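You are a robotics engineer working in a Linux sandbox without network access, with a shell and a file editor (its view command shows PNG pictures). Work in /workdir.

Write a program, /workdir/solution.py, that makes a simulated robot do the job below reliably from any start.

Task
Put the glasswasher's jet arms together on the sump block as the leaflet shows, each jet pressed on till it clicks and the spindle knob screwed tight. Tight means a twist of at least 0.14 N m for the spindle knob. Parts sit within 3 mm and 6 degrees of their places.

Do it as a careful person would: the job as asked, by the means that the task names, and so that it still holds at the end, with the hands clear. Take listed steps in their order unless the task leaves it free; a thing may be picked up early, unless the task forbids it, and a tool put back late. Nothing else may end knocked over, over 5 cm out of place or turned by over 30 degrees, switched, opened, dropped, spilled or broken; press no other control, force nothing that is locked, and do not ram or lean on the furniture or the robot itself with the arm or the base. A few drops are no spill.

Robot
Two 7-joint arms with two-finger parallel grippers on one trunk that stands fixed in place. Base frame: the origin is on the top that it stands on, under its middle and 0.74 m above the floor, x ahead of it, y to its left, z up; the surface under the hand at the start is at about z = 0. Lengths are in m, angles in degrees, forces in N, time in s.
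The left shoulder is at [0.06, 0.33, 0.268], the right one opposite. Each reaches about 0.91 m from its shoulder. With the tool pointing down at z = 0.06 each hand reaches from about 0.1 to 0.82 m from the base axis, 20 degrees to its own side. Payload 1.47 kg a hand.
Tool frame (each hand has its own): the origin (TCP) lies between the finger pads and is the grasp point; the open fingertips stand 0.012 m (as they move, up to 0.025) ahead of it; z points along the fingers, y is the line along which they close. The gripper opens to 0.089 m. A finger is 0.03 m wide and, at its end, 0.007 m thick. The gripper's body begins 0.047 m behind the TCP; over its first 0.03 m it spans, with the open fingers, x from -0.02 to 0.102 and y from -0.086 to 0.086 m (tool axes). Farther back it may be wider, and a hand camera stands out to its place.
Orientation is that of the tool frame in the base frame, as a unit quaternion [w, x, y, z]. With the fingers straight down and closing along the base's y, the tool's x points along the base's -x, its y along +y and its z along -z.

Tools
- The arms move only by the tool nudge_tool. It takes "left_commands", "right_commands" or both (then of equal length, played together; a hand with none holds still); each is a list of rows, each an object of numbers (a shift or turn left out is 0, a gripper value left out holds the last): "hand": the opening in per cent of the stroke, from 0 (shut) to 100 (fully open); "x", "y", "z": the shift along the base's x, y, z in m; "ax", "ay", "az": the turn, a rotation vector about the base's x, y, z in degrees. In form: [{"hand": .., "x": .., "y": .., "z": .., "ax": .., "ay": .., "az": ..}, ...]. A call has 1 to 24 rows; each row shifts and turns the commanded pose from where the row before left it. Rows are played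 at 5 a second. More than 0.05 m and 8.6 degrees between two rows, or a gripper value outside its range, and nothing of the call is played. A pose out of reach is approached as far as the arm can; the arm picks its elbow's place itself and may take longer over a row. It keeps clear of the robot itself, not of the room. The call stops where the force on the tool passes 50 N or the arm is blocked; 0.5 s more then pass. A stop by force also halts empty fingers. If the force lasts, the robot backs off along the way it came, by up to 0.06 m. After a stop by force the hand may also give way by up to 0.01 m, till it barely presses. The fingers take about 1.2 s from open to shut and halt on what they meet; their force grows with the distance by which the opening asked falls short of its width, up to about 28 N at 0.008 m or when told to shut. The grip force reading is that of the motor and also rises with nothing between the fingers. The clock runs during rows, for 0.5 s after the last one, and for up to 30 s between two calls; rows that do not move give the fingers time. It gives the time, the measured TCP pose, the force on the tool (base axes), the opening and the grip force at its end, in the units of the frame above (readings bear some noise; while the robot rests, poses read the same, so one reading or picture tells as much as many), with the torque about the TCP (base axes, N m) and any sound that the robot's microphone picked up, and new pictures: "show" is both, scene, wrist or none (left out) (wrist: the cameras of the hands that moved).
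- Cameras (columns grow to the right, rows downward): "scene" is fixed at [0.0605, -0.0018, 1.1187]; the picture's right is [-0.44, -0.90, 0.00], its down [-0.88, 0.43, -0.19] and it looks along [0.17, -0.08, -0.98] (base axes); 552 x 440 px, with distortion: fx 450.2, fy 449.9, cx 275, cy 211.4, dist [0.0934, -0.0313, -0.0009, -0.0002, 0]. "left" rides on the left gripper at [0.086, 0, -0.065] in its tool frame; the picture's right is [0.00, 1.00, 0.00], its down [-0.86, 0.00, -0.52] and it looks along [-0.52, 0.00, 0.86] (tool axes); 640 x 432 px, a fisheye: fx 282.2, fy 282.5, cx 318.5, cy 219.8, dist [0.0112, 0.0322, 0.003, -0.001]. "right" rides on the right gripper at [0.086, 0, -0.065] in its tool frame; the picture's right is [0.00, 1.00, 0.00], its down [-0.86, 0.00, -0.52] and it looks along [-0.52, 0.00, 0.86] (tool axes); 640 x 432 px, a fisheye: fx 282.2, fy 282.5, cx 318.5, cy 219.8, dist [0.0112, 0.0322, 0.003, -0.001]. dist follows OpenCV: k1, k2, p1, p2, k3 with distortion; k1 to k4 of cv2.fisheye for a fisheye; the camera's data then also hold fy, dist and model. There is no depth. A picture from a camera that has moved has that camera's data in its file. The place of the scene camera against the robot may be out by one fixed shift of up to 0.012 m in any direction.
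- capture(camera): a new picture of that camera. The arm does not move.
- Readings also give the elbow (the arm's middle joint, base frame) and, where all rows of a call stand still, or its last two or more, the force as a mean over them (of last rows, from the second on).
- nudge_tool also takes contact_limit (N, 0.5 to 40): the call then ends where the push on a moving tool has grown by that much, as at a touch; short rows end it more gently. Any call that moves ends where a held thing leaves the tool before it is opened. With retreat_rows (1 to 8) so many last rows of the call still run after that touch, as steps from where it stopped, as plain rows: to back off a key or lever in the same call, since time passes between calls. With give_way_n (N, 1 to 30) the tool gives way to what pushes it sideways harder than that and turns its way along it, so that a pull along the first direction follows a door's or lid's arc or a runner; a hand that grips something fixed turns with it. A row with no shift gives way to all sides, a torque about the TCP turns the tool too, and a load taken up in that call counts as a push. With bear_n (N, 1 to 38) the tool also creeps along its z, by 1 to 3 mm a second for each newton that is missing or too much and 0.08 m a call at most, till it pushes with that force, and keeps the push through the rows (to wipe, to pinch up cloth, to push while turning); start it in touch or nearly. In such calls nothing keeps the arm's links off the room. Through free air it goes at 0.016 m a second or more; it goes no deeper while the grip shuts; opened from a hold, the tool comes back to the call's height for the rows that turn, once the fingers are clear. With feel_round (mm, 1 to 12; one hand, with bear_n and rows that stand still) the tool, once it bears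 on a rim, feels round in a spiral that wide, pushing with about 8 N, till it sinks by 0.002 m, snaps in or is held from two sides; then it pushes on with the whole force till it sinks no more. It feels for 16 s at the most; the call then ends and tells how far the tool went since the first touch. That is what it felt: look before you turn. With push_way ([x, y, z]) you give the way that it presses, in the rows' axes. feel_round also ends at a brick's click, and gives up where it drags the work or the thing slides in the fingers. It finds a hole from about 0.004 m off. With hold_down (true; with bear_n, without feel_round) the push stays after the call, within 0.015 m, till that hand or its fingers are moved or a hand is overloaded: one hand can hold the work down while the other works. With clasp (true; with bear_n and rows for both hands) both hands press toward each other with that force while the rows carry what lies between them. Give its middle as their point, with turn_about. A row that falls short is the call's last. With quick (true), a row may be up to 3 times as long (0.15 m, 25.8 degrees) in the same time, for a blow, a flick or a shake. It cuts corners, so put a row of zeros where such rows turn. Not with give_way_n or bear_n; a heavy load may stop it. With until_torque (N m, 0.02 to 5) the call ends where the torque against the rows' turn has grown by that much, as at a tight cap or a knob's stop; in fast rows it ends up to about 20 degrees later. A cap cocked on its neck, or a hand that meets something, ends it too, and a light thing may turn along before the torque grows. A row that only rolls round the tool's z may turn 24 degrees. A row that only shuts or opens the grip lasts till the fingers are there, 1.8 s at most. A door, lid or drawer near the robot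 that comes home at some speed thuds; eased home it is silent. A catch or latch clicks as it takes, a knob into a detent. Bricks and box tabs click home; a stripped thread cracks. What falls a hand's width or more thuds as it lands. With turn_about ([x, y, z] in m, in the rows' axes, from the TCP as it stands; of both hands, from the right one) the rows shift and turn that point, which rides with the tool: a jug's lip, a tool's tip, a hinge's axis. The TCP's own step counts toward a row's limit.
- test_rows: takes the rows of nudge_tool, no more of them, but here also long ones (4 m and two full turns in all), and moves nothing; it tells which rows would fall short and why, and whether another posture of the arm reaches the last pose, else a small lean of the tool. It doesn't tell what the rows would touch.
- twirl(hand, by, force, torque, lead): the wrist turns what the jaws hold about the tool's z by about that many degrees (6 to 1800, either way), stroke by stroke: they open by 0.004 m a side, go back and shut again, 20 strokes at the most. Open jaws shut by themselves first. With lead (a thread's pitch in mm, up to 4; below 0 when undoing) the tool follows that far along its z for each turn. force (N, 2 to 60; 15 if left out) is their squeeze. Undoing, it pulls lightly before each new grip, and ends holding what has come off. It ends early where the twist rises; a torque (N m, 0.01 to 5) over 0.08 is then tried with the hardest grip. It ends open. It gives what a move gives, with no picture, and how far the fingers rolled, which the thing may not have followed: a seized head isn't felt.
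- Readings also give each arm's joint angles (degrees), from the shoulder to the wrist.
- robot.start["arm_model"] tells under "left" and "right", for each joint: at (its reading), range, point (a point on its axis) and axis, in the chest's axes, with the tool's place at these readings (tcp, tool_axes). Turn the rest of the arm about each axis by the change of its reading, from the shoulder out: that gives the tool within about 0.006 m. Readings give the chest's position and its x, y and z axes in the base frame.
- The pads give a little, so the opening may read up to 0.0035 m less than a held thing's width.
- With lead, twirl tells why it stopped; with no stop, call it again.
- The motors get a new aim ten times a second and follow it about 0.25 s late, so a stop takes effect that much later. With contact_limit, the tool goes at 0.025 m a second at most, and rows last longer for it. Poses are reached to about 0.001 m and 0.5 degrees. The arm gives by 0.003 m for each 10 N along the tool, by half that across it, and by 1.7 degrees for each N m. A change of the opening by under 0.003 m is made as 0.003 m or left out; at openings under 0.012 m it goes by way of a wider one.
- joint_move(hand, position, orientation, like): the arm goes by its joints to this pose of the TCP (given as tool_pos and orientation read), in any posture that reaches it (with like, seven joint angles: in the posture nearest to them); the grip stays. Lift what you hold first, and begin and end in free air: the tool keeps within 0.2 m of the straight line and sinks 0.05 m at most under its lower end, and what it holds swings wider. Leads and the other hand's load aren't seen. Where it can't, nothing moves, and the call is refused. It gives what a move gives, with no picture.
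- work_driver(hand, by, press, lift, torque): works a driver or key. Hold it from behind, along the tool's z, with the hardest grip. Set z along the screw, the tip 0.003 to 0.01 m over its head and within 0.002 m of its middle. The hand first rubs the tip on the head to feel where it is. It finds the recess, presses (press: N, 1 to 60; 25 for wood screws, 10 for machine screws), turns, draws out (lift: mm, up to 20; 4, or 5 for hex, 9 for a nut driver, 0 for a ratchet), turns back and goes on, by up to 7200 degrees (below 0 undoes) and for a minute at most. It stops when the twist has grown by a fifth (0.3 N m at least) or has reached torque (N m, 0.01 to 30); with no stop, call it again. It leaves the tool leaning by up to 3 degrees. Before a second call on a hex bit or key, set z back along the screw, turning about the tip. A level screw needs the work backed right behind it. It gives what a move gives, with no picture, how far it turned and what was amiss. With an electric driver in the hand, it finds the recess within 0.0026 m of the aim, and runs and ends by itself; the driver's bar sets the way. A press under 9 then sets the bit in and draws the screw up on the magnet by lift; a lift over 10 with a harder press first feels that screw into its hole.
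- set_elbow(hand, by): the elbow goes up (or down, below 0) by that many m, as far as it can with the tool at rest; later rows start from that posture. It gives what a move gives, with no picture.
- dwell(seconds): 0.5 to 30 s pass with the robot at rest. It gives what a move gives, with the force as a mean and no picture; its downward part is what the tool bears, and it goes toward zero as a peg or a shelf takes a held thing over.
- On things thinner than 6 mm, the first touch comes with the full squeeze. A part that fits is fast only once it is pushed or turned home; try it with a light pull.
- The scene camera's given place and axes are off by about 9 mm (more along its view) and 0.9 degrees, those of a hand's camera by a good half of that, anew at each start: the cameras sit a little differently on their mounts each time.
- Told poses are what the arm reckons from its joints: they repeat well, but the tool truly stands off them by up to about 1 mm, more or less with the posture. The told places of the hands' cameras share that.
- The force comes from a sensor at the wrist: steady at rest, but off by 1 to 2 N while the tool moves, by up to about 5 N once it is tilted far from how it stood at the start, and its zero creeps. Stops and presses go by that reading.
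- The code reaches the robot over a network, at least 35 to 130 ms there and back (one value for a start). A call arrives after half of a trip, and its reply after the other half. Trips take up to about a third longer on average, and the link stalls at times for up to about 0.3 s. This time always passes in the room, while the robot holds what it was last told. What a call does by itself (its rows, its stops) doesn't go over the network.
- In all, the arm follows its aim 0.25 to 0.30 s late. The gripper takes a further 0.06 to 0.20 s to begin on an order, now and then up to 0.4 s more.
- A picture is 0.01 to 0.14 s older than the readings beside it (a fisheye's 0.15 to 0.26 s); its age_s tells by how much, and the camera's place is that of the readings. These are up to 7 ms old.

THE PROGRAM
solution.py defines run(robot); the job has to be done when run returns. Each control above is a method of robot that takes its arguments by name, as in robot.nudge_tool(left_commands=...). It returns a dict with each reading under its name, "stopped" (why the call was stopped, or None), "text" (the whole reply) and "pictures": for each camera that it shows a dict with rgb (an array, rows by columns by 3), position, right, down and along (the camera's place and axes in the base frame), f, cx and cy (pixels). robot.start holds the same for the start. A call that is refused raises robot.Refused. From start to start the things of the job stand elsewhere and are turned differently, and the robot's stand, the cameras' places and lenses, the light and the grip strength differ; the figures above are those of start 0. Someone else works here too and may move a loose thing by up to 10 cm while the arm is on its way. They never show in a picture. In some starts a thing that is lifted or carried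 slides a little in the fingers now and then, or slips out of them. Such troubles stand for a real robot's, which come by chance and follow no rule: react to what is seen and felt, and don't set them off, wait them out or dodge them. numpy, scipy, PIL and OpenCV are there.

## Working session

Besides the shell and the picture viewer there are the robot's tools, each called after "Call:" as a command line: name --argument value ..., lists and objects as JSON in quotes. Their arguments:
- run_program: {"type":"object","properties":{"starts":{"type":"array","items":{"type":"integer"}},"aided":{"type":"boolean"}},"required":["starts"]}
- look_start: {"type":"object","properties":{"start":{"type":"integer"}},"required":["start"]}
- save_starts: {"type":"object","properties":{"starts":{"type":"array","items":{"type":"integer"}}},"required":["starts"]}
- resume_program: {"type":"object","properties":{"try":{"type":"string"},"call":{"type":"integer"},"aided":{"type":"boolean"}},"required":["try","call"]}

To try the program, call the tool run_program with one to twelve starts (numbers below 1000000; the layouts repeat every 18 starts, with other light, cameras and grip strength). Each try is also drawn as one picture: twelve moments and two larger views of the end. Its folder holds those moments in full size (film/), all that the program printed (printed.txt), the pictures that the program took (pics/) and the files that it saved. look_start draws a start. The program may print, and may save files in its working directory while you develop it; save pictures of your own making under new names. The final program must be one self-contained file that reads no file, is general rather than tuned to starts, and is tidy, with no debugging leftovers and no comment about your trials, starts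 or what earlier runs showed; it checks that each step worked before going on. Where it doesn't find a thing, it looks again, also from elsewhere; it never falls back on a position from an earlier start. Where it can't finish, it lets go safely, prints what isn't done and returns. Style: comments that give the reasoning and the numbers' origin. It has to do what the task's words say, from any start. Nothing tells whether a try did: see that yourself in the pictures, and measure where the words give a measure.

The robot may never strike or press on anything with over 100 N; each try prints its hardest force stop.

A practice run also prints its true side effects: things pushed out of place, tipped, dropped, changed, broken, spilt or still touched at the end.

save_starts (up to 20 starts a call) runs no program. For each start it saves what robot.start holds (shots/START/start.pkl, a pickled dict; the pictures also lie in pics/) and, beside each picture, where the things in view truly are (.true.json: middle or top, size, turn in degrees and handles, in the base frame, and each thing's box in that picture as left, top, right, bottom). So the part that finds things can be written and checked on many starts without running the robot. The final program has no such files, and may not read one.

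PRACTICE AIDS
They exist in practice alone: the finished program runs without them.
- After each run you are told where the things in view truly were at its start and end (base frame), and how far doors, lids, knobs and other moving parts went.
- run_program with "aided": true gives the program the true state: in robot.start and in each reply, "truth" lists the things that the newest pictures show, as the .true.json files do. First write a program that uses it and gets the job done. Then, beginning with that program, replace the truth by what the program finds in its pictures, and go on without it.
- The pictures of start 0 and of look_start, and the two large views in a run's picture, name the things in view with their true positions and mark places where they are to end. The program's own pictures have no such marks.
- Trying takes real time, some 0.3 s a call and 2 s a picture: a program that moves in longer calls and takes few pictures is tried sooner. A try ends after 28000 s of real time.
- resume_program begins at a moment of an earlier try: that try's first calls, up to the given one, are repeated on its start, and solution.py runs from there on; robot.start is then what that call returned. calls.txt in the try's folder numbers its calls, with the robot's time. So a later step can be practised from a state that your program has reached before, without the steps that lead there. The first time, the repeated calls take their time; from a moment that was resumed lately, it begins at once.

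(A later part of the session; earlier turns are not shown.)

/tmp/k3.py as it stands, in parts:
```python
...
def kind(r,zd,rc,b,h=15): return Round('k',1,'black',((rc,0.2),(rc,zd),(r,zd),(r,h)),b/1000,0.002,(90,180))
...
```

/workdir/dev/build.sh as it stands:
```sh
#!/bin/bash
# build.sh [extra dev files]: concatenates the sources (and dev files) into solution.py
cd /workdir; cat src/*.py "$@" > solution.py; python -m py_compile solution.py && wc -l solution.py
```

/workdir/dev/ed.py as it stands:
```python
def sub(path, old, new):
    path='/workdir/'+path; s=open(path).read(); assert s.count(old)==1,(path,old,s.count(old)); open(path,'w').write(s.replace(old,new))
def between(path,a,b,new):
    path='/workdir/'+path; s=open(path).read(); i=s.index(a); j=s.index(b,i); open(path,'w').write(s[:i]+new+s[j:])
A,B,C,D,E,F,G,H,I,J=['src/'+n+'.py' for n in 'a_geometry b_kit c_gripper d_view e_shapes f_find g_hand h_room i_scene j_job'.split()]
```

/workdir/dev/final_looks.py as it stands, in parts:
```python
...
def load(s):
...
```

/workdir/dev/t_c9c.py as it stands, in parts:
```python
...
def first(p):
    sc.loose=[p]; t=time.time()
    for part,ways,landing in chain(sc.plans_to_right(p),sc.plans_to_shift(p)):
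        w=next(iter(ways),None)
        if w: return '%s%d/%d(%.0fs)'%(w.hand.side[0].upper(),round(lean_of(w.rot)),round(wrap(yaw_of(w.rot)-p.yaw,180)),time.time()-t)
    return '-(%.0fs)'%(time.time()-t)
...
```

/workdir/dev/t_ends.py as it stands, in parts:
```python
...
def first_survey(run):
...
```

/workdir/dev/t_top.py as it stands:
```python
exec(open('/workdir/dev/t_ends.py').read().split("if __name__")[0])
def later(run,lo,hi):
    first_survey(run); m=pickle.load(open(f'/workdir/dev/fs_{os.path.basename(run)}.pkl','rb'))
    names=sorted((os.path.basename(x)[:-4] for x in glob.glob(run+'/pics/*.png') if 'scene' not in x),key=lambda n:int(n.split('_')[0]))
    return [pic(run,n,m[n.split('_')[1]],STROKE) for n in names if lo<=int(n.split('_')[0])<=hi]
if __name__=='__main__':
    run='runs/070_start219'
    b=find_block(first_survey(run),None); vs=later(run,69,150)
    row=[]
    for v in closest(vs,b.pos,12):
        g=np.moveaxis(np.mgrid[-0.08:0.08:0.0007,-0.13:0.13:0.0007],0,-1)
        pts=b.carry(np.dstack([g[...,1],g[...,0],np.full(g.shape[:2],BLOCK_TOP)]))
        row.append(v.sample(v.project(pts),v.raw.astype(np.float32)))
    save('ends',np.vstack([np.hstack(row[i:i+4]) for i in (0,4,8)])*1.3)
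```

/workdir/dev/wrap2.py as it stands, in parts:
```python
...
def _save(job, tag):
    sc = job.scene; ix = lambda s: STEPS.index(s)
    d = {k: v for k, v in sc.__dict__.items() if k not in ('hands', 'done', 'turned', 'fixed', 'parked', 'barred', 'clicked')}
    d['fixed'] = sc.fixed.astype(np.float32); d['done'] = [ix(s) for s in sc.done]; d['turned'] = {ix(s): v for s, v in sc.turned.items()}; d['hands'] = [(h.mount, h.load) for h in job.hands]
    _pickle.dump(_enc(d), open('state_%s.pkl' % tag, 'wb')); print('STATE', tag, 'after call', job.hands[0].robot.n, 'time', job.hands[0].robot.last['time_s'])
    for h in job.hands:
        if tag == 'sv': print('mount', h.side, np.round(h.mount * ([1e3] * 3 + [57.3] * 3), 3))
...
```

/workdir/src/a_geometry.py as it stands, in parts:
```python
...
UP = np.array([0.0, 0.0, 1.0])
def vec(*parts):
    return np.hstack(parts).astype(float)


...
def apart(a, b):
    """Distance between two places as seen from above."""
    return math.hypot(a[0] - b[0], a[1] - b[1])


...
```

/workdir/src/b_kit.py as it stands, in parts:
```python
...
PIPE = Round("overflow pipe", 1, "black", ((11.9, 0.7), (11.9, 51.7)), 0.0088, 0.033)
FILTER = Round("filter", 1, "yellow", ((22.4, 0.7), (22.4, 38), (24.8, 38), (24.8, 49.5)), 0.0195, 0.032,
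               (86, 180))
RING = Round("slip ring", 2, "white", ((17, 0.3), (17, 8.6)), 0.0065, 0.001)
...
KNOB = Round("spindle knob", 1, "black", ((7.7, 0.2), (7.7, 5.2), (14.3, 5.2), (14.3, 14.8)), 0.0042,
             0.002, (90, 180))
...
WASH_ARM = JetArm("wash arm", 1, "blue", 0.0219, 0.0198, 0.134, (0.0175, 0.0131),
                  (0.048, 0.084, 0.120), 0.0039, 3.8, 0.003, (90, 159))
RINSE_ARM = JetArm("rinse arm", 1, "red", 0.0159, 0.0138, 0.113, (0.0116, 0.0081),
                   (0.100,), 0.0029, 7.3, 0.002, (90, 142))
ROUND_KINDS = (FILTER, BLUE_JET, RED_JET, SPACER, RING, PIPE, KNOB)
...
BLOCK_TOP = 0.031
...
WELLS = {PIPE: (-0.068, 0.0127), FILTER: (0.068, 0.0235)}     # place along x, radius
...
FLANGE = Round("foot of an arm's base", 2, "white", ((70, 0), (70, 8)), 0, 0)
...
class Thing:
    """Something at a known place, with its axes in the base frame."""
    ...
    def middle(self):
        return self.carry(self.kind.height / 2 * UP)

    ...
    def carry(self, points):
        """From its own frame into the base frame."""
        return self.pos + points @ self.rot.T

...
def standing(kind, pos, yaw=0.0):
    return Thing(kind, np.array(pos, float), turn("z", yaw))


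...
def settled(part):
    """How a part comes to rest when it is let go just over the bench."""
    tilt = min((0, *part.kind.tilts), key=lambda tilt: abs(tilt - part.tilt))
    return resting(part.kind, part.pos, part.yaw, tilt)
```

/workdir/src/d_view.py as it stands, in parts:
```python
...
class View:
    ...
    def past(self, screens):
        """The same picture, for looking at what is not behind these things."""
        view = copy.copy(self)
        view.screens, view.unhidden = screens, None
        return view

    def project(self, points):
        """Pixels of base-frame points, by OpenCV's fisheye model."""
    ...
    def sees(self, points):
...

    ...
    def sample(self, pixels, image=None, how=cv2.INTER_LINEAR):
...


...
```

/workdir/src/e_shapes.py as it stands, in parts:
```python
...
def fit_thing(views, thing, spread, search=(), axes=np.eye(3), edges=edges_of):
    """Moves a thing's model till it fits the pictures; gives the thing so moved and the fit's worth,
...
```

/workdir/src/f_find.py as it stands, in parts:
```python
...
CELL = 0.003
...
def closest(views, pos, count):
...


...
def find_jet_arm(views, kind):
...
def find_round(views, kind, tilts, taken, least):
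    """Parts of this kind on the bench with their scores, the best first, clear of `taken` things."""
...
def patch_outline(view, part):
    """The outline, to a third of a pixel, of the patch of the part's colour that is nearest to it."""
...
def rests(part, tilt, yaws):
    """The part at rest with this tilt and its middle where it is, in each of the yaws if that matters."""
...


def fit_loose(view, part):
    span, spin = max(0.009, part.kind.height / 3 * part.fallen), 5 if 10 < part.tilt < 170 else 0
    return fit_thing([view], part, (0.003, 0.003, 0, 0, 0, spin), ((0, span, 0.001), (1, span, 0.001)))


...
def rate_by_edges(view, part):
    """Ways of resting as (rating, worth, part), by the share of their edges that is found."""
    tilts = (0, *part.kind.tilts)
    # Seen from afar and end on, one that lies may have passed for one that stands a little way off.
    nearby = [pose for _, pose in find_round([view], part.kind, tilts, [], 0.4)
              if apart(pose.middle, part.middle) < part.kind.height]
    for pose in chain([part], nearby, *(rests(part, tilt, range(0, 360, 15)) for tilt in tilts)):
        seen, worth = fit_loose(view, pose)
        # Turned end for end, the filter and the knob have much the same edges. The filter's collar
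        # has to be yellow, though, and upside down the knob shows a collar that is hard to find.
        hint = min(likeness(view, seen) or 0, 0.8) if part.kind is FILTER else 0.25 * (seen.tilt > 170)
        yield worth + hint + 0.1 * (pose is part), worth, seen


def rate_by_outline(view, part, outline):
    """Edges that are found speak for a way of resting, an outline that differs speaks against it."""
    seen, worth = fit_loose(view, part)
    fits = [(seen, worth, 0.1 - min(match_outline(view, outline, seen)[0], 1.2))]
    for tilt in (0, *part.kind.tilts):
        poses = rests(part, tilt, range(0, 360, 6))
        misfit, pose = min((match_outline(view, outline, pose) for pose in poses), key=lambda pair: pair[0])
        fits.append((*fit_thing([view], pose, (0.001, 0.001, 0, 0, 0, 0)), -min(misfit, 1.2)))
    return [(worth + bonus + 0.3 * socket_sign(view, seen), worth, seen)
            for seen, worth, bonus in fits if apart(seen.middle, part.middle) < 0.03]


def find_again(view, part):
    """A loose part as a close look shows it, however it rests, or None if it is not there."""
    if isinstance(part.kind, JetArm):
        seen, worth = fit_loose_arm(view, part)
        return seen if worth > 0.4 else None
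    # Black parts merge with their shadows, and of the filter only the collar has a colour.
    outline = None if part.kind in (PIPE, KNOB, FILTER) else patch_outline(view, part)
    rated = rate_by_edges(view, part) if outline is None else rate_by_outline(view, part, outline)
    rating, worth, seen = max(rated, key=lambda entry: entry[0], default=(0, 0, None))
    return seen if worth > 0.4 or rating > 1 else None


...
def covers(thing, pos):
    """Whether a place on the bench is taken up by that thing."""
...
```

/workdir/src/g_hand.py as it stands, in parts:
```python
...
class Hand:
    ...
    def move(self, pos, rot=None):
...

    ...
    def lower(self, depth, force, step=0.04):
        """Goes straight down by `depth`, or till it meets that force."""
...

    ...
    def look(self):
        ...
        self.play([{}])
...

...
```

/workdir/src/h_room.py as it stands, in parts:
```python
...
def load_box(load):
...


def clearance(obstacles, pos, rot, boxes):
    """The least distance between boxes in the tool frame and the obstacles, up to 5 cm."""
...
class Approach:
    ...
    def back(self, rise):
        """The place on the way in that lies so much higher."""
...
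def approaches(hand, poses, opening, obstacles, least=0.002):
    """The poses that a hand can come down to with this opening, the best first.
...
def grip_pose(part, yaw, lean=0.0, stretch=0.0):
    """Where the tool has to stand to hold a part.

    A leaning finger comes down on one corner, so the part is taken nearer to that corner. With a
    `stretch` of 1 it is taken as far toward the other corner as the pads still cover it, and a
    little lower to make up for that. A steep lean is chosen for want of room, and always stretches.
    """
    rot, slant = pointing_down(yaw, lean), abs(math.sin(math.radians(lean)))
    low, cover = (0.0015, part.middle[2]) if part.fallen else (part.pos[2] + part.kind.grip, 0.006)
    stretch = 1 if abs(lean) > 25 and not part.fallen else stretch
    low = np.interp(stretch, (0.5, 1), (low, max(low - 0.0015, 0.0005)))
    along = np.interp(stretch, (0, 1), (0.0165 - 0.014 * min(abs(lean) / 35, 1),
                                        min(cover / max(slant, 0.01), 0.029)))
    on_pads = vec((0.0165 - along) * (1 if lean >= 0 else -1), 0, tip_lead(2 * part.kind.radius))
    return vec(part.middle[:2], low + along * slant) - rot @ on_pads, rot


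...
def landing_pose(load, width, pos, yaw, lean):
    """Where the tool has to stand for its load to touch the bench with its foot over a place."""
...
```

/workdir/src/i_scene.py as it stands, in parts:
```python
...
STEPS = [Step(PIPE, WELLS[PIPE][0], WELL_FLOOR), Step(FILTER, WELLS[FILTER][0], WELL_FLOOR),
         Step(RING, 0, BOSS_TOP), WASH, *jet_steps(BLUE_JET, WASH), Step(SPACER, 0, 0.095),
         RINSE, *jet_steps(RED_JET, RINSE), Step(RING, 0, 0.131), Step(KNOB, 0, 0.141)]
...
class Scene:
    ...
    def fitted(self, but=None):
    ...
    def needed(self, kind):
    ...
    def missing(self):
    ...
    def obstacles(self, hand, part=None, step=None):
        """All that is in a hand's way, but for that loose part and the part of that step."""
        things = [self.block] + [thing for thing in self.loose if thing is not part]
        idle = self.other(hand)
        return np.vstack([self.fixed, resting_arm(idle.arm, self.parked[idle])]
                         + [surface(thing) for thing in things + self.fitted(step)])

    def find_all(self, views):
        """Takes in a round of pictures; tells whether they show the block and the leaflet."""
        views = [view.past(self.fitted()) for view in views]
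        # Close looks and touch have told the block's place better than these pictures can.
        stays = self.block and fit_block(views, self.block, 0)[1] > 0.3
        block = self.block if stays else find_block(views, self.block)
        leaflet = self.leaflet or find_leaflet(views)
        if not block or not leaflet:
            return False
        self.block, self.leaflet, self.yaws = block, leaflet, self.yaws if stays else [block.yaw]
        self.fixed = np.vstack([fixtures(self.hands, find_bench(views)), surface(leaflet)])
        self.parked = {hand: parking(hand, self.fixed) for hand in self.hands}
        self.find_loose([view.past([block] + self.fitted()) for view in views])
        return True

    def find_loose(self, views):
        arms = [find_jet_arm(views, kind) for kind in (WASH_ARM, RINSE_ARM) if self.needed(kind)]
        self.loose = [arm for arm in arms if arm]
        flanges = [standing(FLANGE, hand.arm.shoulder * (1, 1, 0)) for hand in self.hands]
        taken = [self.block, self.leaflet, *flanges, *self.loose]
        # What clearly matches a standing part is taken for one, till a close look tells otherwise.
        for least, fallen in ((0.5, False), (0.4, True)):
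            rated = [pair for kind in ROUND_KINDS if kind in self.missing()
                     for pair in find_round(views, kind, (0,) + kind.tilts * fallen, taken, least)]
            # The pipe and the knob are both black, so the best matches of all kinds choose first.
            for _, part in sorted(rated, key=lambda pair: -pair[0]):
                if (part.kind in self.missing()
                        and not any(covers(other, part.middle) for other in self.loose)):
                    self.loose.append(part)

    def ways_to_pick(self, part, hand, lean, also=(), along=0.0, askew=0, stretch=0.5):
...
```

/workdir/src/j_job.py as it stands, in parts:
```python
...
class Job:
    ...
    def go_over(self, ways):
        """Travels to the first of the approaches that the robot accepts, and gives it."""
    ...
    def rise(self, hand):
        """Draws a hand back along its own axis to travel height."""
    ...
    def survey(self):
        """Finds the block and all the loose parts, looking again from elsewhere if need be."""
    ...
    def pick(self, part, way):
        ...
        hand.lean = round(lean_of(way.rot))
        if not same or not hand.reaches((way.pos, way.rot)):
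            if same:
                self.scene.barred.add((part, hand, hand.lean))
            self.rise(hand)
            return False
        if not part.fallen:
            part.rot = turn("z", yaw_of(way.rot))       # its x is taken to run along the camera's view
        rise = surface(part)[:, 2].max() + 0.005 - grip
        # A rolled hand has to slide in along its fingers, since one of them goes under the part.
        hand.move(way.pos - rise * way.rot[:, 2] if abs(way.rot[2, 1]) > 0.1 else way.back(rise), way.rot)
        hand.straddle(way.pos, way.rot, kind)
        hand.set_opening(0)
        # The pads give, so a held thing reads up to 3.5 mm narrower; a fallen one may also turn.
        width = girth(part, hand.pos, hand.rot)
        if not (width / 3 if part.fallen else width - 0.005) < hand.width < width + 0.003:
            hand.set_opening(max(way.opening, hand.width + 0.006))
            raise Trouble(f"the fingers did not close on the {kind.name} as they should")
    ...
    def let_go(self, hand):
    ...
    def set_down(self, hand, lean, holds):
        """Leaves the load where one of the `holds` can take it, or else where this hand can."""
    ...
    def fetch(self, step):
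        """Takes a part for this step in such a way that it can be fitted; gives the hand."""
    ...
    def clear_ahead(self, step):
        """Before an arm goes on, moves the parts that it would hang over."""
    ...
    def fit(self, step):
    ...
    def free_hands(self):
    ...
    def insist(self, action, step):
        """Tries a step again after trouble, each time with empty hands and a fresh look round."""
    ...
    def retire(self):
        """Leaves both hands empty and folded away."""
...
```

```bash
cd /workdir; python - <<'EOF'
exec(open('/workdir/dev/ed.py').read())
sub(F,'''def fit_loose(view, part):
    span, spin = max(0.009, part.kind.height / 3 * part.fallen), 5 if 10 < part.tilt < 170 else 0
    return fit_thing([view], part, (0.003, 0.003, 0, 0, 0, spin), ((0, span, 0.001), (1, span, 0.001)))
''','''def fit_loose(views, part):
    span, spin = max(0.009, part.kind.height / 3 * part.fallen), 5 if 10 < part.tilt < 170 else 0
    return fit_thing(views, part, (0.003, 0.003, 0, 0, 0, spin), ((0, span, 0.001), (1, span, 0.001)))


def odd_spot(views, block):
    """The place at which something lies on the block's plain top, or None."""
    x, y = np.mgrid[-0.102:0.103:CELL, -0.051:0.052:CELL]
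    top = block.carry(np.dstack([x, y, np.full_like(x, BLOCK_TOP)]))
    plain = np.all([np.hypot(x - at, y) > radius + CELL for at, radius in (*WELLS.values(), (0, 0.022))], 0)
    odds = [np.full(x.shape, np.inf)]
    for view in closest(views, block.pos, 8):
        logs, shown = np.log(view.sample(view.project(top)) + 10), view.sees(top) & plain
        if shown.any():
            odds.append(np.where(shown, np.linalg.norm(logs - np.median(logs[shown], 0), axis=-1), np.inf))
    # A part hides the top from all sides and the spindle only from some, so the lower quartile counts.
    odd = np.take_along_axis(np.sort(odds, 0), np.isfinite(odds).sum(0, keepdims=True) // 4, 0)[0]
    odd = cv2.GaussianBlur(np.nan_to_num(odd, posinf=0), (0, 0), 1.5)
    # In log units the shade round the spindle's boss comes to about 0.3.
    return top[np.unravel_index(odd.argmax(), odd.shape)] if odd.max() > 0.4 else None


def find_on_block(views, block, kinds):
    """A part of one of these kinds that has landed on the block, or None."""
    spot = odd_spot(views, block)
    if spot is None:
        return None
    fits = [fit_loose(closest(views, spot, 3), pose) for kind in kinds for tilt in (0, *kind.tilts)
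            for pose in rests(standing(kind, spot), tilt, range(0, 360, 20))]
    part, worth = max(fits, key=lambda fit: fit[1], default=(None, 0))
    return part if worth > 0.3 else None
''')
sub(F,'''        seen, worth = fit_loose(view, pose)''','''        seen, worth = fit_loose([view], pose)''')
sub(F,'''    seen, worth = fit_loose(view, part)''','''    seen, worth = fit_loose([view], part)''')
sub(F,'''              if apart(pose.middle, part.middle) < part.kind.height]''','''              if apart(pose.middle, part.middle) < part.kind.height and not part.floor]''')
sub(F,'''    # Black parts merge with their shadows, and of the filter only the collar has a colour.
    outline = None if part.kind in (PIPE, KNOB, FILTER) else patch_outline(view, part)
''','''    # Black parts merge with their shadows, a ring with the block, and only the filter's collar is yellow.
    merges = part.kind in (PIPE, KNOB, FILTER) or (part.kind is RING and part.floor)
    outline = None if merges else patch_outline(view, part)
''')
sub(H,'''    low, cover = (0.0015, part.middle[2]) if part.fallen else (part.pos[2] + part.kind.grip, 0.006)
''','''    low = part.floor + 0.0015 if part.fallen else part.pos[2] + part.kind.grip
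    cover = part.middle[2] - part.floor if part.fallen else 0.006
''')
sub(H,'''(low, max(low - 0.0015, 0.0005)))''','''(low, max(low - 0.0015, part.floor + 0.0005)))''')
sub(J,'''.max() + 0.005 - grip
''','''.max() - part.floor + 0.005 - grip
''')
sub(I,'''        things = [self.block] + [thing for thing in self.loose if thing is not part]
''','''        # For a part that lies on the block, the fingertips have to come close to its top.
        sunk = 0.004 if part and part.floor else 0
        things = [Thing("block", self.block.pos - sunk * UP, self.block.rot)]
        things += [thing for thing in self.loose if thing is not part]
''')
sub(I,'''        self.find_loose([view.past([block] + self.fitted()) for view in views])
        return True

    def find_loose(self, views):
        arms = [find_jet_arm(views, kind) for kind in (WASH_ARM, RINSE_ARM) if self.needed(kind)]
        self.loose = [arm for arm in arms if arm]
        flanges = [standing(FLANGE, hand.arm.shoulder * (1, 1, 0)) for hand in self.hands]
        taken = [self.block, self.leaflet, *flanges, *self.loose]
        # What clearly matches a standing part is taken for one, till a close look tells otherwise.
        for least, fallen in ((0.5, False), (0.4, True)):
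            rated = [pair for kind in ROUND_KINDS if kind in self.missing()
                     for pair in find_round(views, kind, (0,) + kind.tilts * fallen, taken, least)]
            # The pipe and the knob are both black, so the best matches of all kinds choose first.
            for _, part in sorted(rated, key=lambda pair: -pair[0]):
                if (part.kind in self.missing()
                        and not any(covers(other, part.middle) for other in self.loose)):
                    self.loose.append(part)
''','''        self.find_loose(views)
        return True

    def find_loose(self, views):
        of_bench = [view.past(view.screens + [self.block]) for view in views]
        arms = [find_jet_arm(of_bench, kind) for kind in (WASH_ARM, RINSE_ARM) if self.needed(kind)]
        self.loose = [arm for arm in arms if arm]
        # What clearly matches a standing part is taken for one, till a close look tells otherwise.
        self.add_round(of_bench, 0.5, fallen=False)
        landed = find_on_block(views, self.block, [kind for kind in ROUND_KINDS if kind in self.missing()])
        self.loose += [landed] if landed else []
        self.add_round(of_bench, 0.4, fallen=True)

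    def add_round(self, views, least, fallen):
        """Looks on the bench for the turned parts that are still missing."""
        flanges = [standing(FLANGE, hand.arm.shoulder * (1, 1, 0)) for hand in self.hands]
        taken = [self.block, self.leaflet, *flanges, *self.loose]
        rated = [pair for kind in ROUND_KINDS if kind in self.missing()
                 for pair in find_round(views, kind, (0,) + kind.tilts * fallen, taken, least)]
        # The pipe and the knob are both black, so the best matches of all kinds choose first.
        for _, part in sorted(rated, key=lambda pair: -pair[0]):
            if part.kind in self.missing() and not any(covers(other, part.middle) for other in self.loose):
                self.loose.append(part)
''')
EOF
cat > dev/t_top4.py <<'EOF'
exec(open('/workdir/dev/t_top.py').read().split("if __name__=='__main__':\n    run=")[0])
run='runs/070_start219'
class R: start=pickle.load(open('/workdir/shots/3/start.pkl','rb'))
job=Job(R); sc=job.scene; sc.find_all(first_survey(run))
for lo,hi in ((69,110),(69,150),(171,208),(171,247),(268,304),(349,384)):
    t=time.time(); sc.find_all(later(run,lo,hi))
    print(lo,hi,[(p.kind.name,p.middle.round(3).tolist(),round(p.tilt),round(p.yaw)) for p in sc.loose if p.kind in (PIPE,KNOB)],[k.name for k in sc.missing()],round(time.time()-t),flush=True)
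EOF
python dev/t_top4.py
```

```text
69 110 [('spindle knob', [0.297, -0.531, 0.007], 0, 0), ('overflow pipe', [0.308, -0.112, 0.043], 90, -215)] [] 12
69 150 [('spindle knob', [0.297, -0.531, 0.007], 0, 0), ('overflow pipe', [0.312, -0.113, 0.043], 90, -204)] [] 16
171 208 [('spindle knob', [0.298, -0.532, 0.007], 0, 0), ('overflow pipe', [0.308, -0.112, 0.043], 90, -212)] [] 11
171 247 [('spindle knob', [0.298, -0.532, 0.007], 0, 0), ('overflow pipe', [0.311, -0.113, 0.043], 90, -26)] [] 15
268 304 [('spindle knob', [0.298, -0.532, 0.007], 0, 0), ('overflow pipe', [0.308, -0.112, 0.043], 90, -24)] [] 11
349 384 [('spindle knob', [0.297, -0.532, 0.007], 0, 0), ('overflow pipe', [0.308, -0.113, 0.043], 90, -213)] [] 11
```

```bash
cd /workdir; cat > dev/x19.py <<'EOF'

_odd = odd_spot
def odd_spot(views, block):
    s = _odd(views, block); print('ODD', None if s is None else s.round(3)); return s
_fob = find_on_block
def find_on_block(views, block, kinds):
    p = _fob(views, block, kinds)
    if p: print('ONBLOCK', p.kind.name, p.middle.round(4), round(p.tilt), round(p.yaw))
    return p
def drop_on_block(job, step, rng, lean):
    sc = job.scene
    job.clear_ahead(step)
    hand = job.fetch(step); load = hand.load; obstacles = sc.obstacles(hand); r = load.kind.radius
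    def ways():
        for _ in range(60):
            local = vec(rng.uniform(-0.09, 0.09), rng.choice([-1, 1]) * rng.uniform(0.012, 0.054 - min(r, 0.014)), 0)
            if min(np.hypot(local[0] - x, local[1]) - q for x, q in (*WELLS.values(), (0, 0.022))) < r * 0.9: continue
            place = sc.block.carry(local)
            poses = []
            for yaw in rng.permutation(range(0, 360, 15)):
                pos, rot = landing_pose(load, hand.width, place, yaw, lean)
                part = settled(Thing(load.kind, place, rot @ load.rot)); m = sc.block.local(part.middle)
                if abs(m[0]) < 0.095 and abs(m[1]) < 0.045: poses.append((pos + (BLOCK_TOP + 0.005) * UP, rot, 0))
            for way in approaches(hand, poses, hand.width + 0.011, obstacles, 0.004):
                if clearance(obstacles, way.pos, way.rot, load_box(load)) > 0.002:
                    yield way; break
    way = job.go_over(ways())
    if not way:
        print('NO DROP'); job.set_down(hand, hand.lean, []); return
    hand.move(way.back(0.03), way.rot); hand.move(way.pos); hand.lower(0.003, 3, step=0.002)
    job.let_go(hand); job.rise(hand); hand.look()
    print('DROPPED', step.kind.name, lean, [(t['centre'], t['tilt']) for t in job.robot.truth or [] if t['name'] == step.kind.name and apart(np.array(t['centre']), way.pos) < 0.12 and t['centre'][2] < 0.07])
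    job.survey(); _save(job, 'd%d' % STEPS.index(step))
def run(robot):
    job = Job(robot); sc = job.scene
    job.survey()
    rng = np.random.default_rng(int(abs(sc.block.pos[0]) * 1e6) % 1000)
    for k, step in enumerate(STEPS):
        if k in (0, 1, 2, 4, 6, 9, 10, 12, 14, 15):
            lean = rng.choice([0, -58, -58]) if step.kind not in (RING,) else 0
            try: drop_on_block(job, step, rng, lean)
            except Trouble as t:
                print('PRE Trouble', t); job.free_hands(); job.survey()
        ok = job.insist(job.fit, step); print('RESULT', k, step.kind.name, ok)
        if not ok: break
    job.retire()
EOF
dev/build.sh dev/x19.py dev/wrap.py dev/wrap2.py
```

```text
2544 solution.py
```

Call:
run_program --starts '[0,5]' --aided true

```text
start 0: the program ran to its end; ended at 1192 s after 775 calls; force stops 0; side effects: none; picture: runs/071_start0/film.png
truly, at the start (base frame, m): filter middle [0.221, -0.498, 0.025], turned -133.0 degrees; overflow pipe middle [0.207, -0.087, 0.026], turned 68.0 degrees; slip ring middle [0.463, 0.136, 0.005], turned -168.0 degrees; slip ring middle [0.152, -0.084, 0.005], turned -115.0 degrees; wash arm middle [0.399, 0.279, 0.014], turned -90.0 degrees; spacer middle [0.434, -0.355, 0.011], turned 149.0 degrees; rinse arm middle [0.302, 0.332, 0.011], turned -96.0 degrees; blue jet middle [0.442, -0.17, 0.009], turned 25.0 degrees; blue jet middle [0.378, 0.032, 0.009], turned 113.0 degrees; blue jet middle [0.294, 0.139, 0.009], turned 133.0 degrees; blue jet middle [0.229, 0.207, 0.009], turned 94.0 degrees; blue jet middle [0.064, -0.085, 0.009], turned -17.0 degrees; blue jet middle [0.587, 0.217, 0.009], turned 114.0 degrees; red jet middle [0.419, -0.102, 0.009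], turned 79.0 degrees; red jet middle [0.224, -0.387, 0.009], turned -75.0 degrees; spindle knob middle [0.154, -0.204, 0.008], turned 27.0 degrees
truly, at the end (base frame, m): filter middle [0.332, -0.23, 0.047], turned -54.0 degrees; overflow pipe middle [0.325, -0.099, 0.034], turned 72.0 degrees; slip ring middle [0.463, 0.136, 0.005], turned -168.0 degrees; slip ring middle [0.152, -0.084, 0.005], turned -115.0 degrees; wash arm middle [0.399, 0.279, 0.014], turned -90.0 degrees; spacer middle [0.434, -0.355, 0.011], turned 149.0 degrees; rinse arm middle [0.302, 0.332, 0.011], turned -96.0 degrees; blue jet middle [0.442, -0.17, 0.009], turned 25.0 degrees; blue jet middle [0.378, 0.032, 0.009], turned 113.0 degrees; blue jet middle [0.294, 0.139, 0.009], turned 133.0 degrees; blue jet middle [0.229, 0.207, 0.009], turned 94.0 degrees; blue jet middle [0.064, -0.085, 0.009], turned -17.0 degrees; blue jet middle [0.587, 0.217, 0.009], turned 114.0 degrees; red jet middle [0.419, -0.102, 0.009], turned 79.0 degrees; red jet middle [0.224, -0.387, 0.009], turned -75.0 degrees; spindle knob middle [0.154, -0.204, 0.008], turned 27.0 degrees

start 5: the program ran to its end; ended at 1337 s after 989 calls; force stops 0; side effects: none; picture: runs/071_start5/film.png
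truly, at the start (base frame, m): filter middle [0.175, -0.205, 0.025], turned -1.0 degrees; overflow pipe middle [0.339, -0.383, 0.026], turned -179.0 degrees; slip ring middle [0.297, 0.041, 0.005], turned -166.0 degrees; slip ring middle [0.108, 0.117, 0.005], turned -111.0 degrees; wash arm middle [0.399, 0.268, 0.014], turned -91.0 degrees; spacer middle [0.426, -0.265, 0.011], turned -7.0 degrees; rinse arm middle [0.307, 0.306, 0.011], turned -73.0 degrees; blue jet middle [0.147, -0.026, 0.009], turned 56.0 degrees; blue jet middle [0.49, 0.27, 0.009], turned -147.0 degrees; blue jet middle [0.234, -0.146, 0.009], turned 88.0 degrees; blue jet middle [0.423, -0.098, 0.009], turned 2.0 degrees; blue jet middle [0.2, -0.087, 0.009], turned -116.0 degrees; blue jet middle [0.359, 0.073, 0.009], turned 170.0 degrees; red jet middle [0.49, -0.454, 0.009], turned -46.0 degrees; red jet middle [0.121, -0.165, 0.009], turned -107.0 degrees; spindle knob middle [0.194, -0.404, 0.008], turned -95.0 degrees
truly, at the end (base frame, m): filter middle [0.326, -0.236, 0.033], turned 28.0 degrees; overflow pipe middle [0.325, -0.1, 0.034], turned 136.0 degrees; slip ring middle [0.54, 0.361, 0.005], turned 150.0 degrees; wash arm middle [0.325, -0.167, 0.089], turned -93.0 degrees; spacer middle [0.426, -0.265, 0.011], turned -7.0 degrees; rinse arm middle [0.307, 0.306, 0.011], turned -73.0 degrees; blue jet middle [0.323, -0.215, 0.104], turned 68.0 degrees; blue jet middle [0.329, -0.083, 0.104], turned 133.0 degrees; blue jet middle [0.287, -0.086, 0.041], turned -92.0 degrees; blue jet middle [0.327, -0.119, 0.104], turned 58.0 degrees; blue jet middle [0.319, -0.287, 0.104], turned -88.0 degrees; blue jet middle [0.321, -0.251, 0.104], turned -163.0 degrees; red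 jet middle [0.49, -0.454, 0.009], turned -46.0 degrees; red jet middle [0.121, -0.165, 0.009], turned -107.0 degrees; spindle knob middle [0.194, -0.404, 0.008], turned -95.0 degrees
```

```bash
cd /workdir; for r in runs/071_*; do echo == $r; grep -E "^(DROPPED|ODD|ONBLOCK|RESULT|Trouble|PRE|NO DROP|PICK|SETDOWN|Traceback|STATE d)" $r/log.txt | cut -c1-150; done
```

```text
== runs/071_start0
ODD None
PICK overflow pipe left [ 0.209 -0.086  0.   ] tilt 0 yaw -250 lean -0
DROPPED overflow pipe -58 [([0.349, -0.077, 0.044], 90)]
ODD [ 0.353 -0.089  0.031]
ONBLOCK overflow pipe [ 0.3501 -0.0756  0.0429] 90 -105
STATE d0 after call 98 time 141.7
PICK overflow pipe left [ 0.357 -0.051  0.043] tilt 90 yaw -105 lean -0
SETDOWN overflow pipe 0
PICK overflow pipe left [0.15  0.03  0.012] tilt 90 yaw -270 lean -0
SETDOWN overflow pipe 0
PICK overflow pipe left [0.15  0.03  0.012] tilt 90 yaw 90 lean -0
SETDOWN overflow pipe 0
PICK overflow pipe left [0.15  0.03  0.012] tilt 90 yaw 90 lean -0
SETDOWN overflow pipe 0
PICK overflow pipe left [0.15  0.03  0.012] tilt 90 yaw -270 lean -0
SETDOWN overflow pipe 0
PICK overflow pipe left [0.15  0.03  0.012] tilt 90 yaw 90 lean -0
SETDOWN overflow pipe 0
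PICK overflow pipe left [0.15  0.03  0.012] tilt 90 yaw -270 lean -0
SETDOWN overflow pipe 0
PICK overflow pipe left [0.15  0.03  0.012] tilt 90 yaw 90 lean -0
SETDOWN overflow pipe 0
Trouble: the overflow pipe does not come to stand where a hand can take it.
ODD None
PICK overflow pipe left [0.15  0.084 0.012] tilt 90 yaw -260 lean 15
PICK overflow pipe right [0.151 0.029 0.012] tilt 90 yaw -91 lean 8
SETDOWN overflow pipe -60
PICK overflow pipe right [0.15 0.12 0.  ] tilt 0 yaw -100 lean -0
RESULT 0 overflow pipe True
PICK filter right [ 0.22  -0.495  0.   ] tilt 0 yaw -230 lean -0
DROPPED filter -58 [([0.332, -0.23, 0.047], 117)]
ODD [ 0.363 -0.222  0.031]
ONBLOCK filter [ 0.3464 -0.2237  0.055 ] 86 -141
STATE d1 after call 490 time 720.5
Trouble: no hand reaches the seat.
ODD [ 0.363 -0.222  0.031]
ONBLOCK filter [ 0.347  -0.2194  0.055 ] 86 -141
PICK filter right [ 0.366 -0.204  0.053] tilt 86 yaw -231 lean 8
Trouble: the filter is not where it was.
ODD [ 0.363 -0.222  0.031]
ONBLOCK filter [ 0.3468 -0.2229  0.055 ] 86 -141
PICK filter left [ 0.366 -0.207  0.053] tilt 86 yaw 39 lean 15
PICK filter right [ 0.309 -0.223  0.053] tilt 86 yaw -210 lean 15
PICK filter right [ 0.355 -0.221  0.053] tilt 86 yaw 61 lean 15
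Trouble: the filter is not where it was.
ODD [ 0.363 -0.222  0.031]
ONBLOCK filter [ 0.3464 -0.2194  0.055 ] 86 -139
PICK filter left [ 0.365 -0.203  0.053] tilt 86 yaw 41 lean 15
PICK filter right [ 0.308 -0.223  0.053] tilt 86 yaw -210 lean 15
PICK filter right [ 0.353 -0.222  0.053] tilt 86 yaw 63 lean 15
Trouble: the filter is not where it was.
ODD [ 0.363 -0.222  0.031]
ONBLOCK filter [ 0.3467 -0.2258  0.055 ] 86 -160
PICK filter right [ 0.37  -0.218  0.053] tilt 86 yaw -250 lean -0
Trouble: the filter is not where it was.
ODD [ 0.363 -0.222  0.031]
ONBLOCK filter [ 0.3464 -0.2242  0.055 ] 86 -159
PICK filter right [ 0.369 -0.215  0.053] tilt 86 yaw -249 lean 8
PICK filter right [ 0.308 -0.229  0.053] tilt 86 yaw -208 lean 15
PICK filter right [ 0.353 -0.222  0.053] tilt 86 yaw 61 lean 15
Trouble: the filter is not where it was.
RESULT 1 filter False
== runs/071_start5
ODD None
PICK overflow pipe right [ 0.342 -0.383  0.   ] tilt 0 yaw -190 lean -0
DROPPED overflow pipe 0 [([0.361, -0.254, 0.058], 0)]
ODD [ 0.363 -0.255  0.031]
ONBLOCK overflow pipe [ 0.3616 -0.2547  0.0568] 0 0
STATE d0 after call 99 time 135.8
PICK overflow pipe right [ 0.362 -0.255  0.031] tilt 0 yaw -170 lean -0
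RESULT 0 overflow pipe True
PICK filter left [ 0.179 -0.205 -0.   ] tilt 0 yaw -150 lean 8
NO DROP
SETDOWN filter 8
PICK filter left [0.54 0.36 0.  ] tilt 0 yaw -180 lean -0
RESULT 1 filter True
PICK slip ring right [0.298 0.041 0.   ] tilt 0 yaw -120 lean -0
DROPPED slip ring 0 [([0.291, -0.092, 0.037], 0)]
ODD [ 0.28  -0.09   0.031]
ONBLOCK slip ring [ 0.2926 -0.0934  0.0353] 0 0
STATE d2 after call 238 time 333.1
PICK slip ring right [0.109 0.118 0.   ] tilt 0 yaw -210 lean -0
RESULT 2 slip ring True
PICK slip ring left [ 0.293 -0.093  0.031] tilt 0 yaw -210 lean -0
SETDOWN slip ring 0
PICK wash arm left [0.398 0.267 0.   ] tilt 0 yaw 90 lean -0
RESULT 3 wash arm True
PICK blue jet right [ 0.425 -0.097 -0.   ] tilt 0 yaw -150 lean -0
DROPPED blue jet 0 [([0.234, -0.146, 0.009], 0), ([0.282, -0.096, 0.041], 0), ([0.2, -0.087, 0.009], 0)]
ODD [ 0.282 -0.097  0.031]
ONBLOCK blue jet [ 0.2836 -0.0967  0.0396] 0 0
STATE d4 after call 371 time 510.3
PICK blue jet right [ 0.149 -0.023 -0.   ] tilt 0 yaw -110 lean -0
RESULT 4 blue jet True
PICK blue jet right [ 0.284 -0.097  0.031] tilt 0 yaw -180 lean -0
RESULT 5 blue jet True
PICK blue jet right [ 0.361  0.073 -0.   ] tilt 0 yaw -130 lean -0
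DROPPED blue jet 0 [([0.366, -0.091, 0.041], 0)]
ODD [ 0.367 -0.09   0.031]
ONBLOCK blue jet [ 0.368  -0.0914  0.0396] 0 0
STATE d6 after call 496 time 659.3
PICK blue jet right [ 0.368 -0.091  0.031] tilt 0 yaw -170 lean -0
RESULT 6 blue jet True
PICK blue jet left [0.492 0.27  0.   ] tilt 0 yaw -190 lean -0
RESULT 7 blue jet True
PICK blue jet right [ 0.204 -0.085 -0.   ] tilt 0 yaw -120 lean -0
RESULT 8 blue jet True
PICK blue jet left [ 0.237 -0.147 -0.   ] tilt 0 yaw 0 lean -0
DROPPED blue jet 0 [([0.287, -0.086, 0.041], 0)]
ODD [ 0.289 -0.087  0.031]
ONBLOCK blue jet [ 0.2874 -0.0855  0.0398] 133 -99
STATE d9 after call 722 time 916.0
PICK blue jet left [ 0.288 -0.079  0.046] tilt 133 yaw -189 lean -0
Trouble: the blue jet is not where it was.
ODD [ 0.289 -0.087  0.031]
ONBLOCK blue jet [ 0.2866 -0.0866  0.0398] 90 -18
PICK blue jet left [ 0.278 -0.084  0.04 ] tilt 90 yaw -18 lean -0
PICK blue jet left [ 0.287 -0.086  0.031] tilt 0 yaw -190 lean -0
Trouble: the blue jet is not where it was.
ODD [ 0.289 -0.087  0.031]
ONBLOCK blue jet [ 0.2875 -0.0837  0.0398] 90 -12
PICK blue jet left [ 0.279 -0.082  0.04 ] tilt 90 yaw -192 lean -0
Trouble: the blue jet is not where it was.
ODD [ 0.289 -0.087  0.031]
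ONBLOCK blue jet [ 0.2873 -0.0855  0.0398] 133 -102
PICK blue jet left [ 0.289 -0.079  0.046] tilt 133 yaw -192 lean -0
Trouble: the blue jet is not where it was.
ODD [ 0.289 -0.087  0.031]
ONBLOCK blue jet [ 0.2862 -0.0866  0.0396] 0 0
PICK blue jet left [ 0.286 -0.087  0.031] tilt 0 yaw -190 lean -0
Trouble: the blue jet is not where it was.
ODD [ 0.289 -0.087  0.031]
ONBLOCK blue jet [ 0.2871 -0.0833  0.0398] 90 -13
PICK blue jet left [ 0.279 -0.081  0.04 ] tilt 90 yaw -193 lean -0
PICK blue jet left [ 0.285 -0.089  0.046] tilt 133 yaw -40 lean 15
PICK blue jet left [ 0.287 -0.086  0.031] tilt 0 yaw -190 lean -0
Trouble: the blue jet is not where it was.
RESULT 9 blue jet False
```

```bash
cd /workdir; cp solution.py dev/last_dev_build.py; cp dev/final_v5.py solution.py; awk '/^STATE d0/{on=1} on' runs/071_start0/log.txt | grep -vE "^FIT fit_loose|TEXT|^FIT <gen" | sed -n 1,75p | cut -c1-200
```

```text
STATE d0 after call 98 time 141.7
STEP 0 overflow pipe -0.068
  #99 joint r {'position': [0.174, -0.575, 0.33]} -> [173.8, -575.4, 329.7] F[0.0, 0.0, 0.1] T[0.0, 0.0, 0.02] w88.7 g0 t156  
  #100 joint l {'position': [0.437, 0.266, 0.332]} -> [437.4, 264.8, 332.0] F[-0.1, 0.2, 0.0] T[-0.03, -0.02, -0.01] w88.7 g0 t158  
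  #101 joint l {'position': [0.35, -0.076, 0.29]} -> [350.5, -74.9, 289.9] F[0.0, 0.1, 0.0] T[-0.01, 0.0, -0.01] w88.7 g0 t161  
  #102 nudge l {'rows': '1  hand=40'} -> [350.1, -75.7, 289.7] F[-0.1, 0.0, 0.1] T[0.01, -0.01, -0.01] w36.0 g0 t163  
PICK overflow pipe left [ 0.357 -0.051  0.043] tilt 90 yaw -105 lean -0
  #104 nudge l {'rows': '5 z-162.3'} -> [350.2, -75.9, 128.2] F[0.3, 0.1, 0.6] T[-0.01, 0.04, 0.0] w36.0 g0 t165  
  #105 nudge l {'rows': '1 '} -> [350.2, -75.5, 127.5] F[0.2, 0.1, 0.4] T[-0.01, 0.03, -0.01] w36.0 g0 t166  
  #106 capture left
  #108 nudge l {'rows': '2 x+0.9 y-0.1 z-41.3 az+1.1'} -> [350.8, -75.5, 86.2] F[0.0, 0.4, 0.0] T[-0.05, 0.01, -0.01] w36.0 g0 t169  
  #109 nudge l {'contact_limit': 5, 'rows': '1 z-28.7'} -> [350.3, -75.3, 56.9] F[-0.1, 0.1, 0.4] T[-0.01, -0.01, -0.01] w36.0 g0 t171  
  #110 nudge l {'rows': '1  hand=0'} -> [350.6, -75.8, 57.2] F[-0.3, 0.2, 0.2] T[-0.02, -0.04, -0.01] w23.2 g28 t172  
  #111 nudge l {'rows': '6 z+232.3'} -> [350.4, -75.2, 289.2] F[-0.2, 0.3, 0.2] T[-0.04, -0.03, -0.01] w23.2 g28 t174  
SETDOWN overflow pipe 0
  #112 joint l {'position': [0.15, 0.056, 0.29]} -> [149.6, 56.3, 289.9] F[0.3, 0.0, 0.4] T[0.0, 0.05, -0.01] w23.2 g28 t178  
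  #114 nudge l {'rows': '6 z-238.8'} -> [150.0, 56.1, 50.8] F[-0.1, 0.1, 0.4] T[-0.01, -0.01, -0.01] w23.2 g28 t180  
  #115 nudge l {'rows': '1 z-7'} -> [150.1, 56.1, 44.5] F[-0.1, 0.2, 0.3] T[-0.03, -0.02, -0.01] w23.2 g28 t181  
  #116 nudge l {'contact_limit': 3, 'rows': '10 z-20'} -> [150.3, 55.7, 25.1] F[0.1, 0.3, 1.0] T[0.0, 0.04, 0.0] w23.2 g28 t184 row 10: TOUCH 
  #117 nudge l {'rows': '1  hand=38'} -> [150.3, 55.7, 25.1] F[0.0, 0.0, 0.3] T[0.0, 0.0, 0.0] w33.9 g0 t185  
  #118 nudge l {'rows': '7 y-0.7 z+264.9'} -> [150.2, 55.9, 289.5] F[0.2, 0.0, 0.2] T[0.01, 0.03, -0.01] w33.9 g0 t187  
LEFT AT [0.15  0.03  0.012] 90
  #119 joint l {'position': [0.326, 0.241, 0.31]} -> [325.9, 241.6, 309.6] F[0.0, 0.4, 0.4] T[-0.05, 0.0, -0.01] w33.9 g0 t189  
  #120 joint l {'position': [0.281, 0.485, 0.33]} -> [281.2, 484.9, 330.3] F[-0.3, 0.3, 0.3] T[-0.04, -0.04, -0.01] w33.9 g0 t191  
  #121 joint r {'position': [0.373, -0.428, 0.333]} -> [373.1, -428.4, 333.1] F[0.0, -0.6, -0.3] T[0.08, -0.01, 0.0] w88.7 g0 t193  
  #122 joint r {'position': [0.395, -0.133, 0.32]} -> [395.1, -133.5, 319.5] F[-0.2, -0.1, 0.0] T[0.01, -0.03, 0.01] w88.7 g0 t195  
  #123 joint r {'position': [0.15, 0.11, 0.29]} -> [150.2, 109.2, 290.2] F[-0.1, 0.0, 0.1] T[0.0, -0.01, 0.01] w88.7 g0 t197  
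  #124 nudge r {'rows': '1  hand=40'} -> [149.9, 109.4, 290.1] F[-0.2, 0.2, -0.1] T[-0.05, -0.03, 0.02] w36.0 g0 t200  
  #125 test_rows right {'rows': '7 x+0.1 y-36.7 z-261.2'}: right hand would fall short: row 2, 3, 4, 5, 6, 7 (row 2: the arm would meet the other arm; short by 0.027 m and 0.0 degrees; another posture
  #126 joint r {'position': [0.15, 0.11, 0.29]} -> [150.0, 109.4, 290.1] F[-0.2, -0.1, -0.1] T[0.01, -0.04, 0.02] w36.0 g0 t201  
  #127 nudge r {'rows': '1  hand=33'} -> [150.0, 109.4, 290.1] F[0.0, 0.1, 0.0] T[-0.03, 0.0, 0.02] w29.9 g0 t202  
  #128 test_rows right {'rows': '7 x+0.1 y-36.7 z-261.2'}: right hand would fall short: row 2, 3, 4, 5, 6, 7 (row 2: the arm would meet the other arm; short by 0.027 m and 0.0 degrees; another posture
  #129 joint r {'position': [0.415, -0.289, 0.328]} -> [415.2, -290.5, 328.2] F[0.1, -0.4, -0.5] T[0.05, 0.02, 0.02] w29.9 g0 t204  
  #130 joint r {'position': [0.174, -0.575, 0.33]} -> [173.4, -574.7, 330.0] F[0.3, 0.2, 0.1] T[-0.03, 0.03, 0.01] w29.9 g0 t206  
  #131 joint l {'position': [0.326, 0.241, 0.311]} -> [325.6, 241.0, 310.7] F[0.0, 0.4, 0.3] T[-0.05, 0.0, -0.01] w33.9 g0 t208  
  #132 joint l {'position': [0.15, 0.056, 0.29]} -> [149.7, 55.1, 290.3] F[0.1, -0.2, 0.9] T[0.01, 0.01, -0.02] w33.9 g0 t210  
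  #133 nudge l {'rows': '1  hand=40'} -> [150.5, 54.9, 290.0] F[0.1, 0.3, 0.7] T[-0.04, 0.02, -0.01] w33.9 g0 t211  
PICK overflow pipe left [0.15  0.03  0.012] tilt 90 yaw -270 lean -0
  #135 nudge l {'rows': '5 z-193.3'} -> [150.3, 56.3, 96.5] F[-0.1, 0.1, 0.4] T[-0.01, -0.02, -0.01] w33.9 g0 t213  
  #136 nudge l {'rows': '1 '} -> [150.2, 56.3, 96.5] F[-0.1, 0.2, 0.5] T[-0.03, -0.01, -0.01] w33.9 g0 t213  
  #137 capture left
  #139 nudge l {'rows': '2 x+1.1 y+0.5 z-41.3 az-1'} -> [151.8, 56.5, 55.3] F[-0.4, 0.1, 0.2] T[-0.02, -0.05, -0.01] w33.9 g0 t217  
  #140 nudge l {'contact_limit': 5, 'rows': '1 z-28.7'} -> [151.8, 56.2, 26.5] F[0.0, 0.4, 0.3] T[-0.06, 0.01, -0.01] w33.9 g0 t219  
  #141 nudge l {'rows': '1  hand=0'} -> [151.8, 56.3, 26.4] F[0.0, 0.3, 0.4] T[-0.04, 0.0, 0.0] w23.2 g28 t220  
  #142 nudge l {'rows': '7 z+263.3'} -> [151.1, 56.7, 289.6] F[-0.3, 0.5, 0.2] T[-0.07, -0.04, -0.01] w23.2 g28 t222  
SETDOWN overflow pipe 0
  #143 joint l {'position': [0.15, 0.056, 0.29]} -> [150.0, 56.1, 289.5] F[-0.1, 0.1, -0.2] T[-0.01, -0.01, -0.01] w23.2 g28 t223  
  #145 nudge l {'rows': '6 z-238.7'} -> [150.2, 56.1, 51.3] F[-0.4, 0.2, 0.1] T[-0.02, -0.05, -0.01] w23.2 g28 t225  
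  #146 nudge l {'rows': '1 z-7'} -> [150.3, 56.0, 44.5] F[-0.3, 0.4, 0.0] T[-0.05, -0.03, -0.01] w23.2 g28 t226  
  #147 nudge l {'contact_limit': 3, 'rows': '10 z-20'} -> [150.2, 55.9, 26.4] F[-0.1, 0.1, 0.4] T[-0.01, -0.01, -0.01] w23.2 g28 t229 row 10: TOUCH 
  #148 nudge l {'rows': '1  hand=38'} -> [150.2, 55.8, 26.3] F[0.1, 0.1, 0.4] T[-0.01, 0.02, -0.01] w33.9 g0 t230  
  #149 nudge l {'rows': '7 x+0.4 y-0.4 z+263.6'} -> [150.5, 56.1, 290.4] F[-0.3, 0.2, 0.4] T[-0.03, -0.04, -0.01] w33.9 g0 t232  
LEFT AT [0.15  0.03  0.012] 90
  #150 joint l {'position': [0.326, 0.241, 0.31]} -> [325.7, 241.6, 310.1] F[0.0, 0.1, 0.4] T[0.0, -0.01, -0.01] w33.9 g0 t234  
  #151 joint l {'position': [0.281, 0.485, 0.33]} -> [280.7, 485.0, 329.7] F[-0.9, 0.0, 0.0] T[-0.01, -0.09, -0.01] w33.9 g0 t236  
  #152 joint r {'position': [0.373, -0.428, 0.333]} -> [371.8, -428.8, 333.5] F[-0.1, -0.5, 0.1] T[0.06, 0.0, 0.01] w29.9 g0 t238  
  #153 joint r {'position': [0.395, -0.133, 0.32]} -> [394.6, -133.2, 319.8] F[0.2, -0.3, 0.0] T[0.05, 0.04, 0.0] w29.9 g0 t240  
  #154 joint r {'position': [0.15, 0.11, 0.29]} -> [148.7, 109.4, 289.8] F[0.5, -0.4, -0.1] T[0.05, 0.07, 0.01] w29.9 g0 t242  
  #155 nudge r {'rows': '1  hand=40'} -> [150.2, 109.9, 289.6] F[0.1, -0.4, -0.4] T[0.04, 0.01, 0.02] w36.0 g0 t244  
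  #156 test_rows right {'rows': '7 x-0.2 y-36.7 z-261.2'}: right hand would fall short: row 2, 3, 4, 5, 6, 7 (row 2: the arm would meet the other arm; short by 0.024 m and 0.0 degrees; another posture
  #157 joint r {'position': [0.15, 0.11, 0.29]} -> [150.2, 109.9, 289.7] F[-0.1, -0.4, -0.2] T[0.04, -0.01, 0.02] w36.0 g0 t245  
  #158 nudge r {'rows': '1  hand=33'} -> [150.8, 109.5, 289.9] F[0.2, -0.6, -0.2] T[0.06, 0.03, 0.01] w29.9 g0 t246  
  #159 test_rows right {'rows': '7 x-0.2 y-36.7 z-261.2'}: right hand would fall short: row 2, 3, 4, 5, 6, 7 (row 2: the arm would meet the other arm; short by 0.024 m and 0.0 degrees; another posture
  #160 joint r {'position': [0.416, -0.289, 0.329]} -> [415.2, -290.0, 328.5] F[0.1, -0.3, -0.1] T[0.04, 0.01, 0.0] w29.9 g0 t248  
  #161 joint r {'position': [0.174, -0.575, 0.33]} -> [173.9, -575.0, 329.9] F[0.2, 0.0, -0.2] T[-0.01, 0.04, 0.01] w29.9 g0 t251  
  #162 joint l {'position': [0.326, 0.242, 0.31]} -> [325.3, 240.8, 309.8] F[0.1, 0.1, 0.1] T[-0.01, 0.02, -0.01] w33.9 g0 t253  
  #163 joint l {'position': [0.15, 0.056, 0.29]} -> [150.0, 55.2, 289.8] F[0.1, 0.1, 0.4] T[0.0, 0.01, -0.01] w33.9 g0 t255  
  #164 nudge l {'rows': '1  hand=40'} -> [150.5, 55.4, 289.9] F[-0.1, 0.0, 0.3] T[0.01, 0.0, -0.01] w33.9 g0 t255  
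PICK overflow pipe left [0.15  0.03  0.012] tilt 90 yaw 90 lean -0
  #166 nudge l {'rows': '5 z-193.3'} -> [150.4, 55.4, 96.8] F[0.0, 0.4, 0.5] T[-0.05, 0.01, -0.01] w33.9 g0 t257  
  #167 nudge l {'rows': '1 '} -> [150.4, 55.7, 96.5] F[0.0, 0.3, 0.3] T[-0.04, 0.0, -0.01] w33.9 g0 t258  
  #168 capture left
  #170 nudge l {'rows': '2 x+0.9 y-0.4 z-41.3 az-0.9'} -> [151.0, 55.4, 55.8] F[0.2, -0.1, 0.1] T[0.02, 0.03, -0.01] w33.9 g0 t261  
  #171 nudge l {'contact_limit': 5, 'rows': '1 z-28.7'} -> [151.0, 55.7, 26.1] F[-0.2, 0.1, 0.3] T[0.0, -0.02, -0.01] w33.9 g0 t263  
  #172 nudge l {'rows': '1  hand=0'} -> [151.0, 55.7, 26.1] F[-0.1, 0.2, 0.2] T[-0.03, -0.01, -0.01] w23.2 g28 t265  
```

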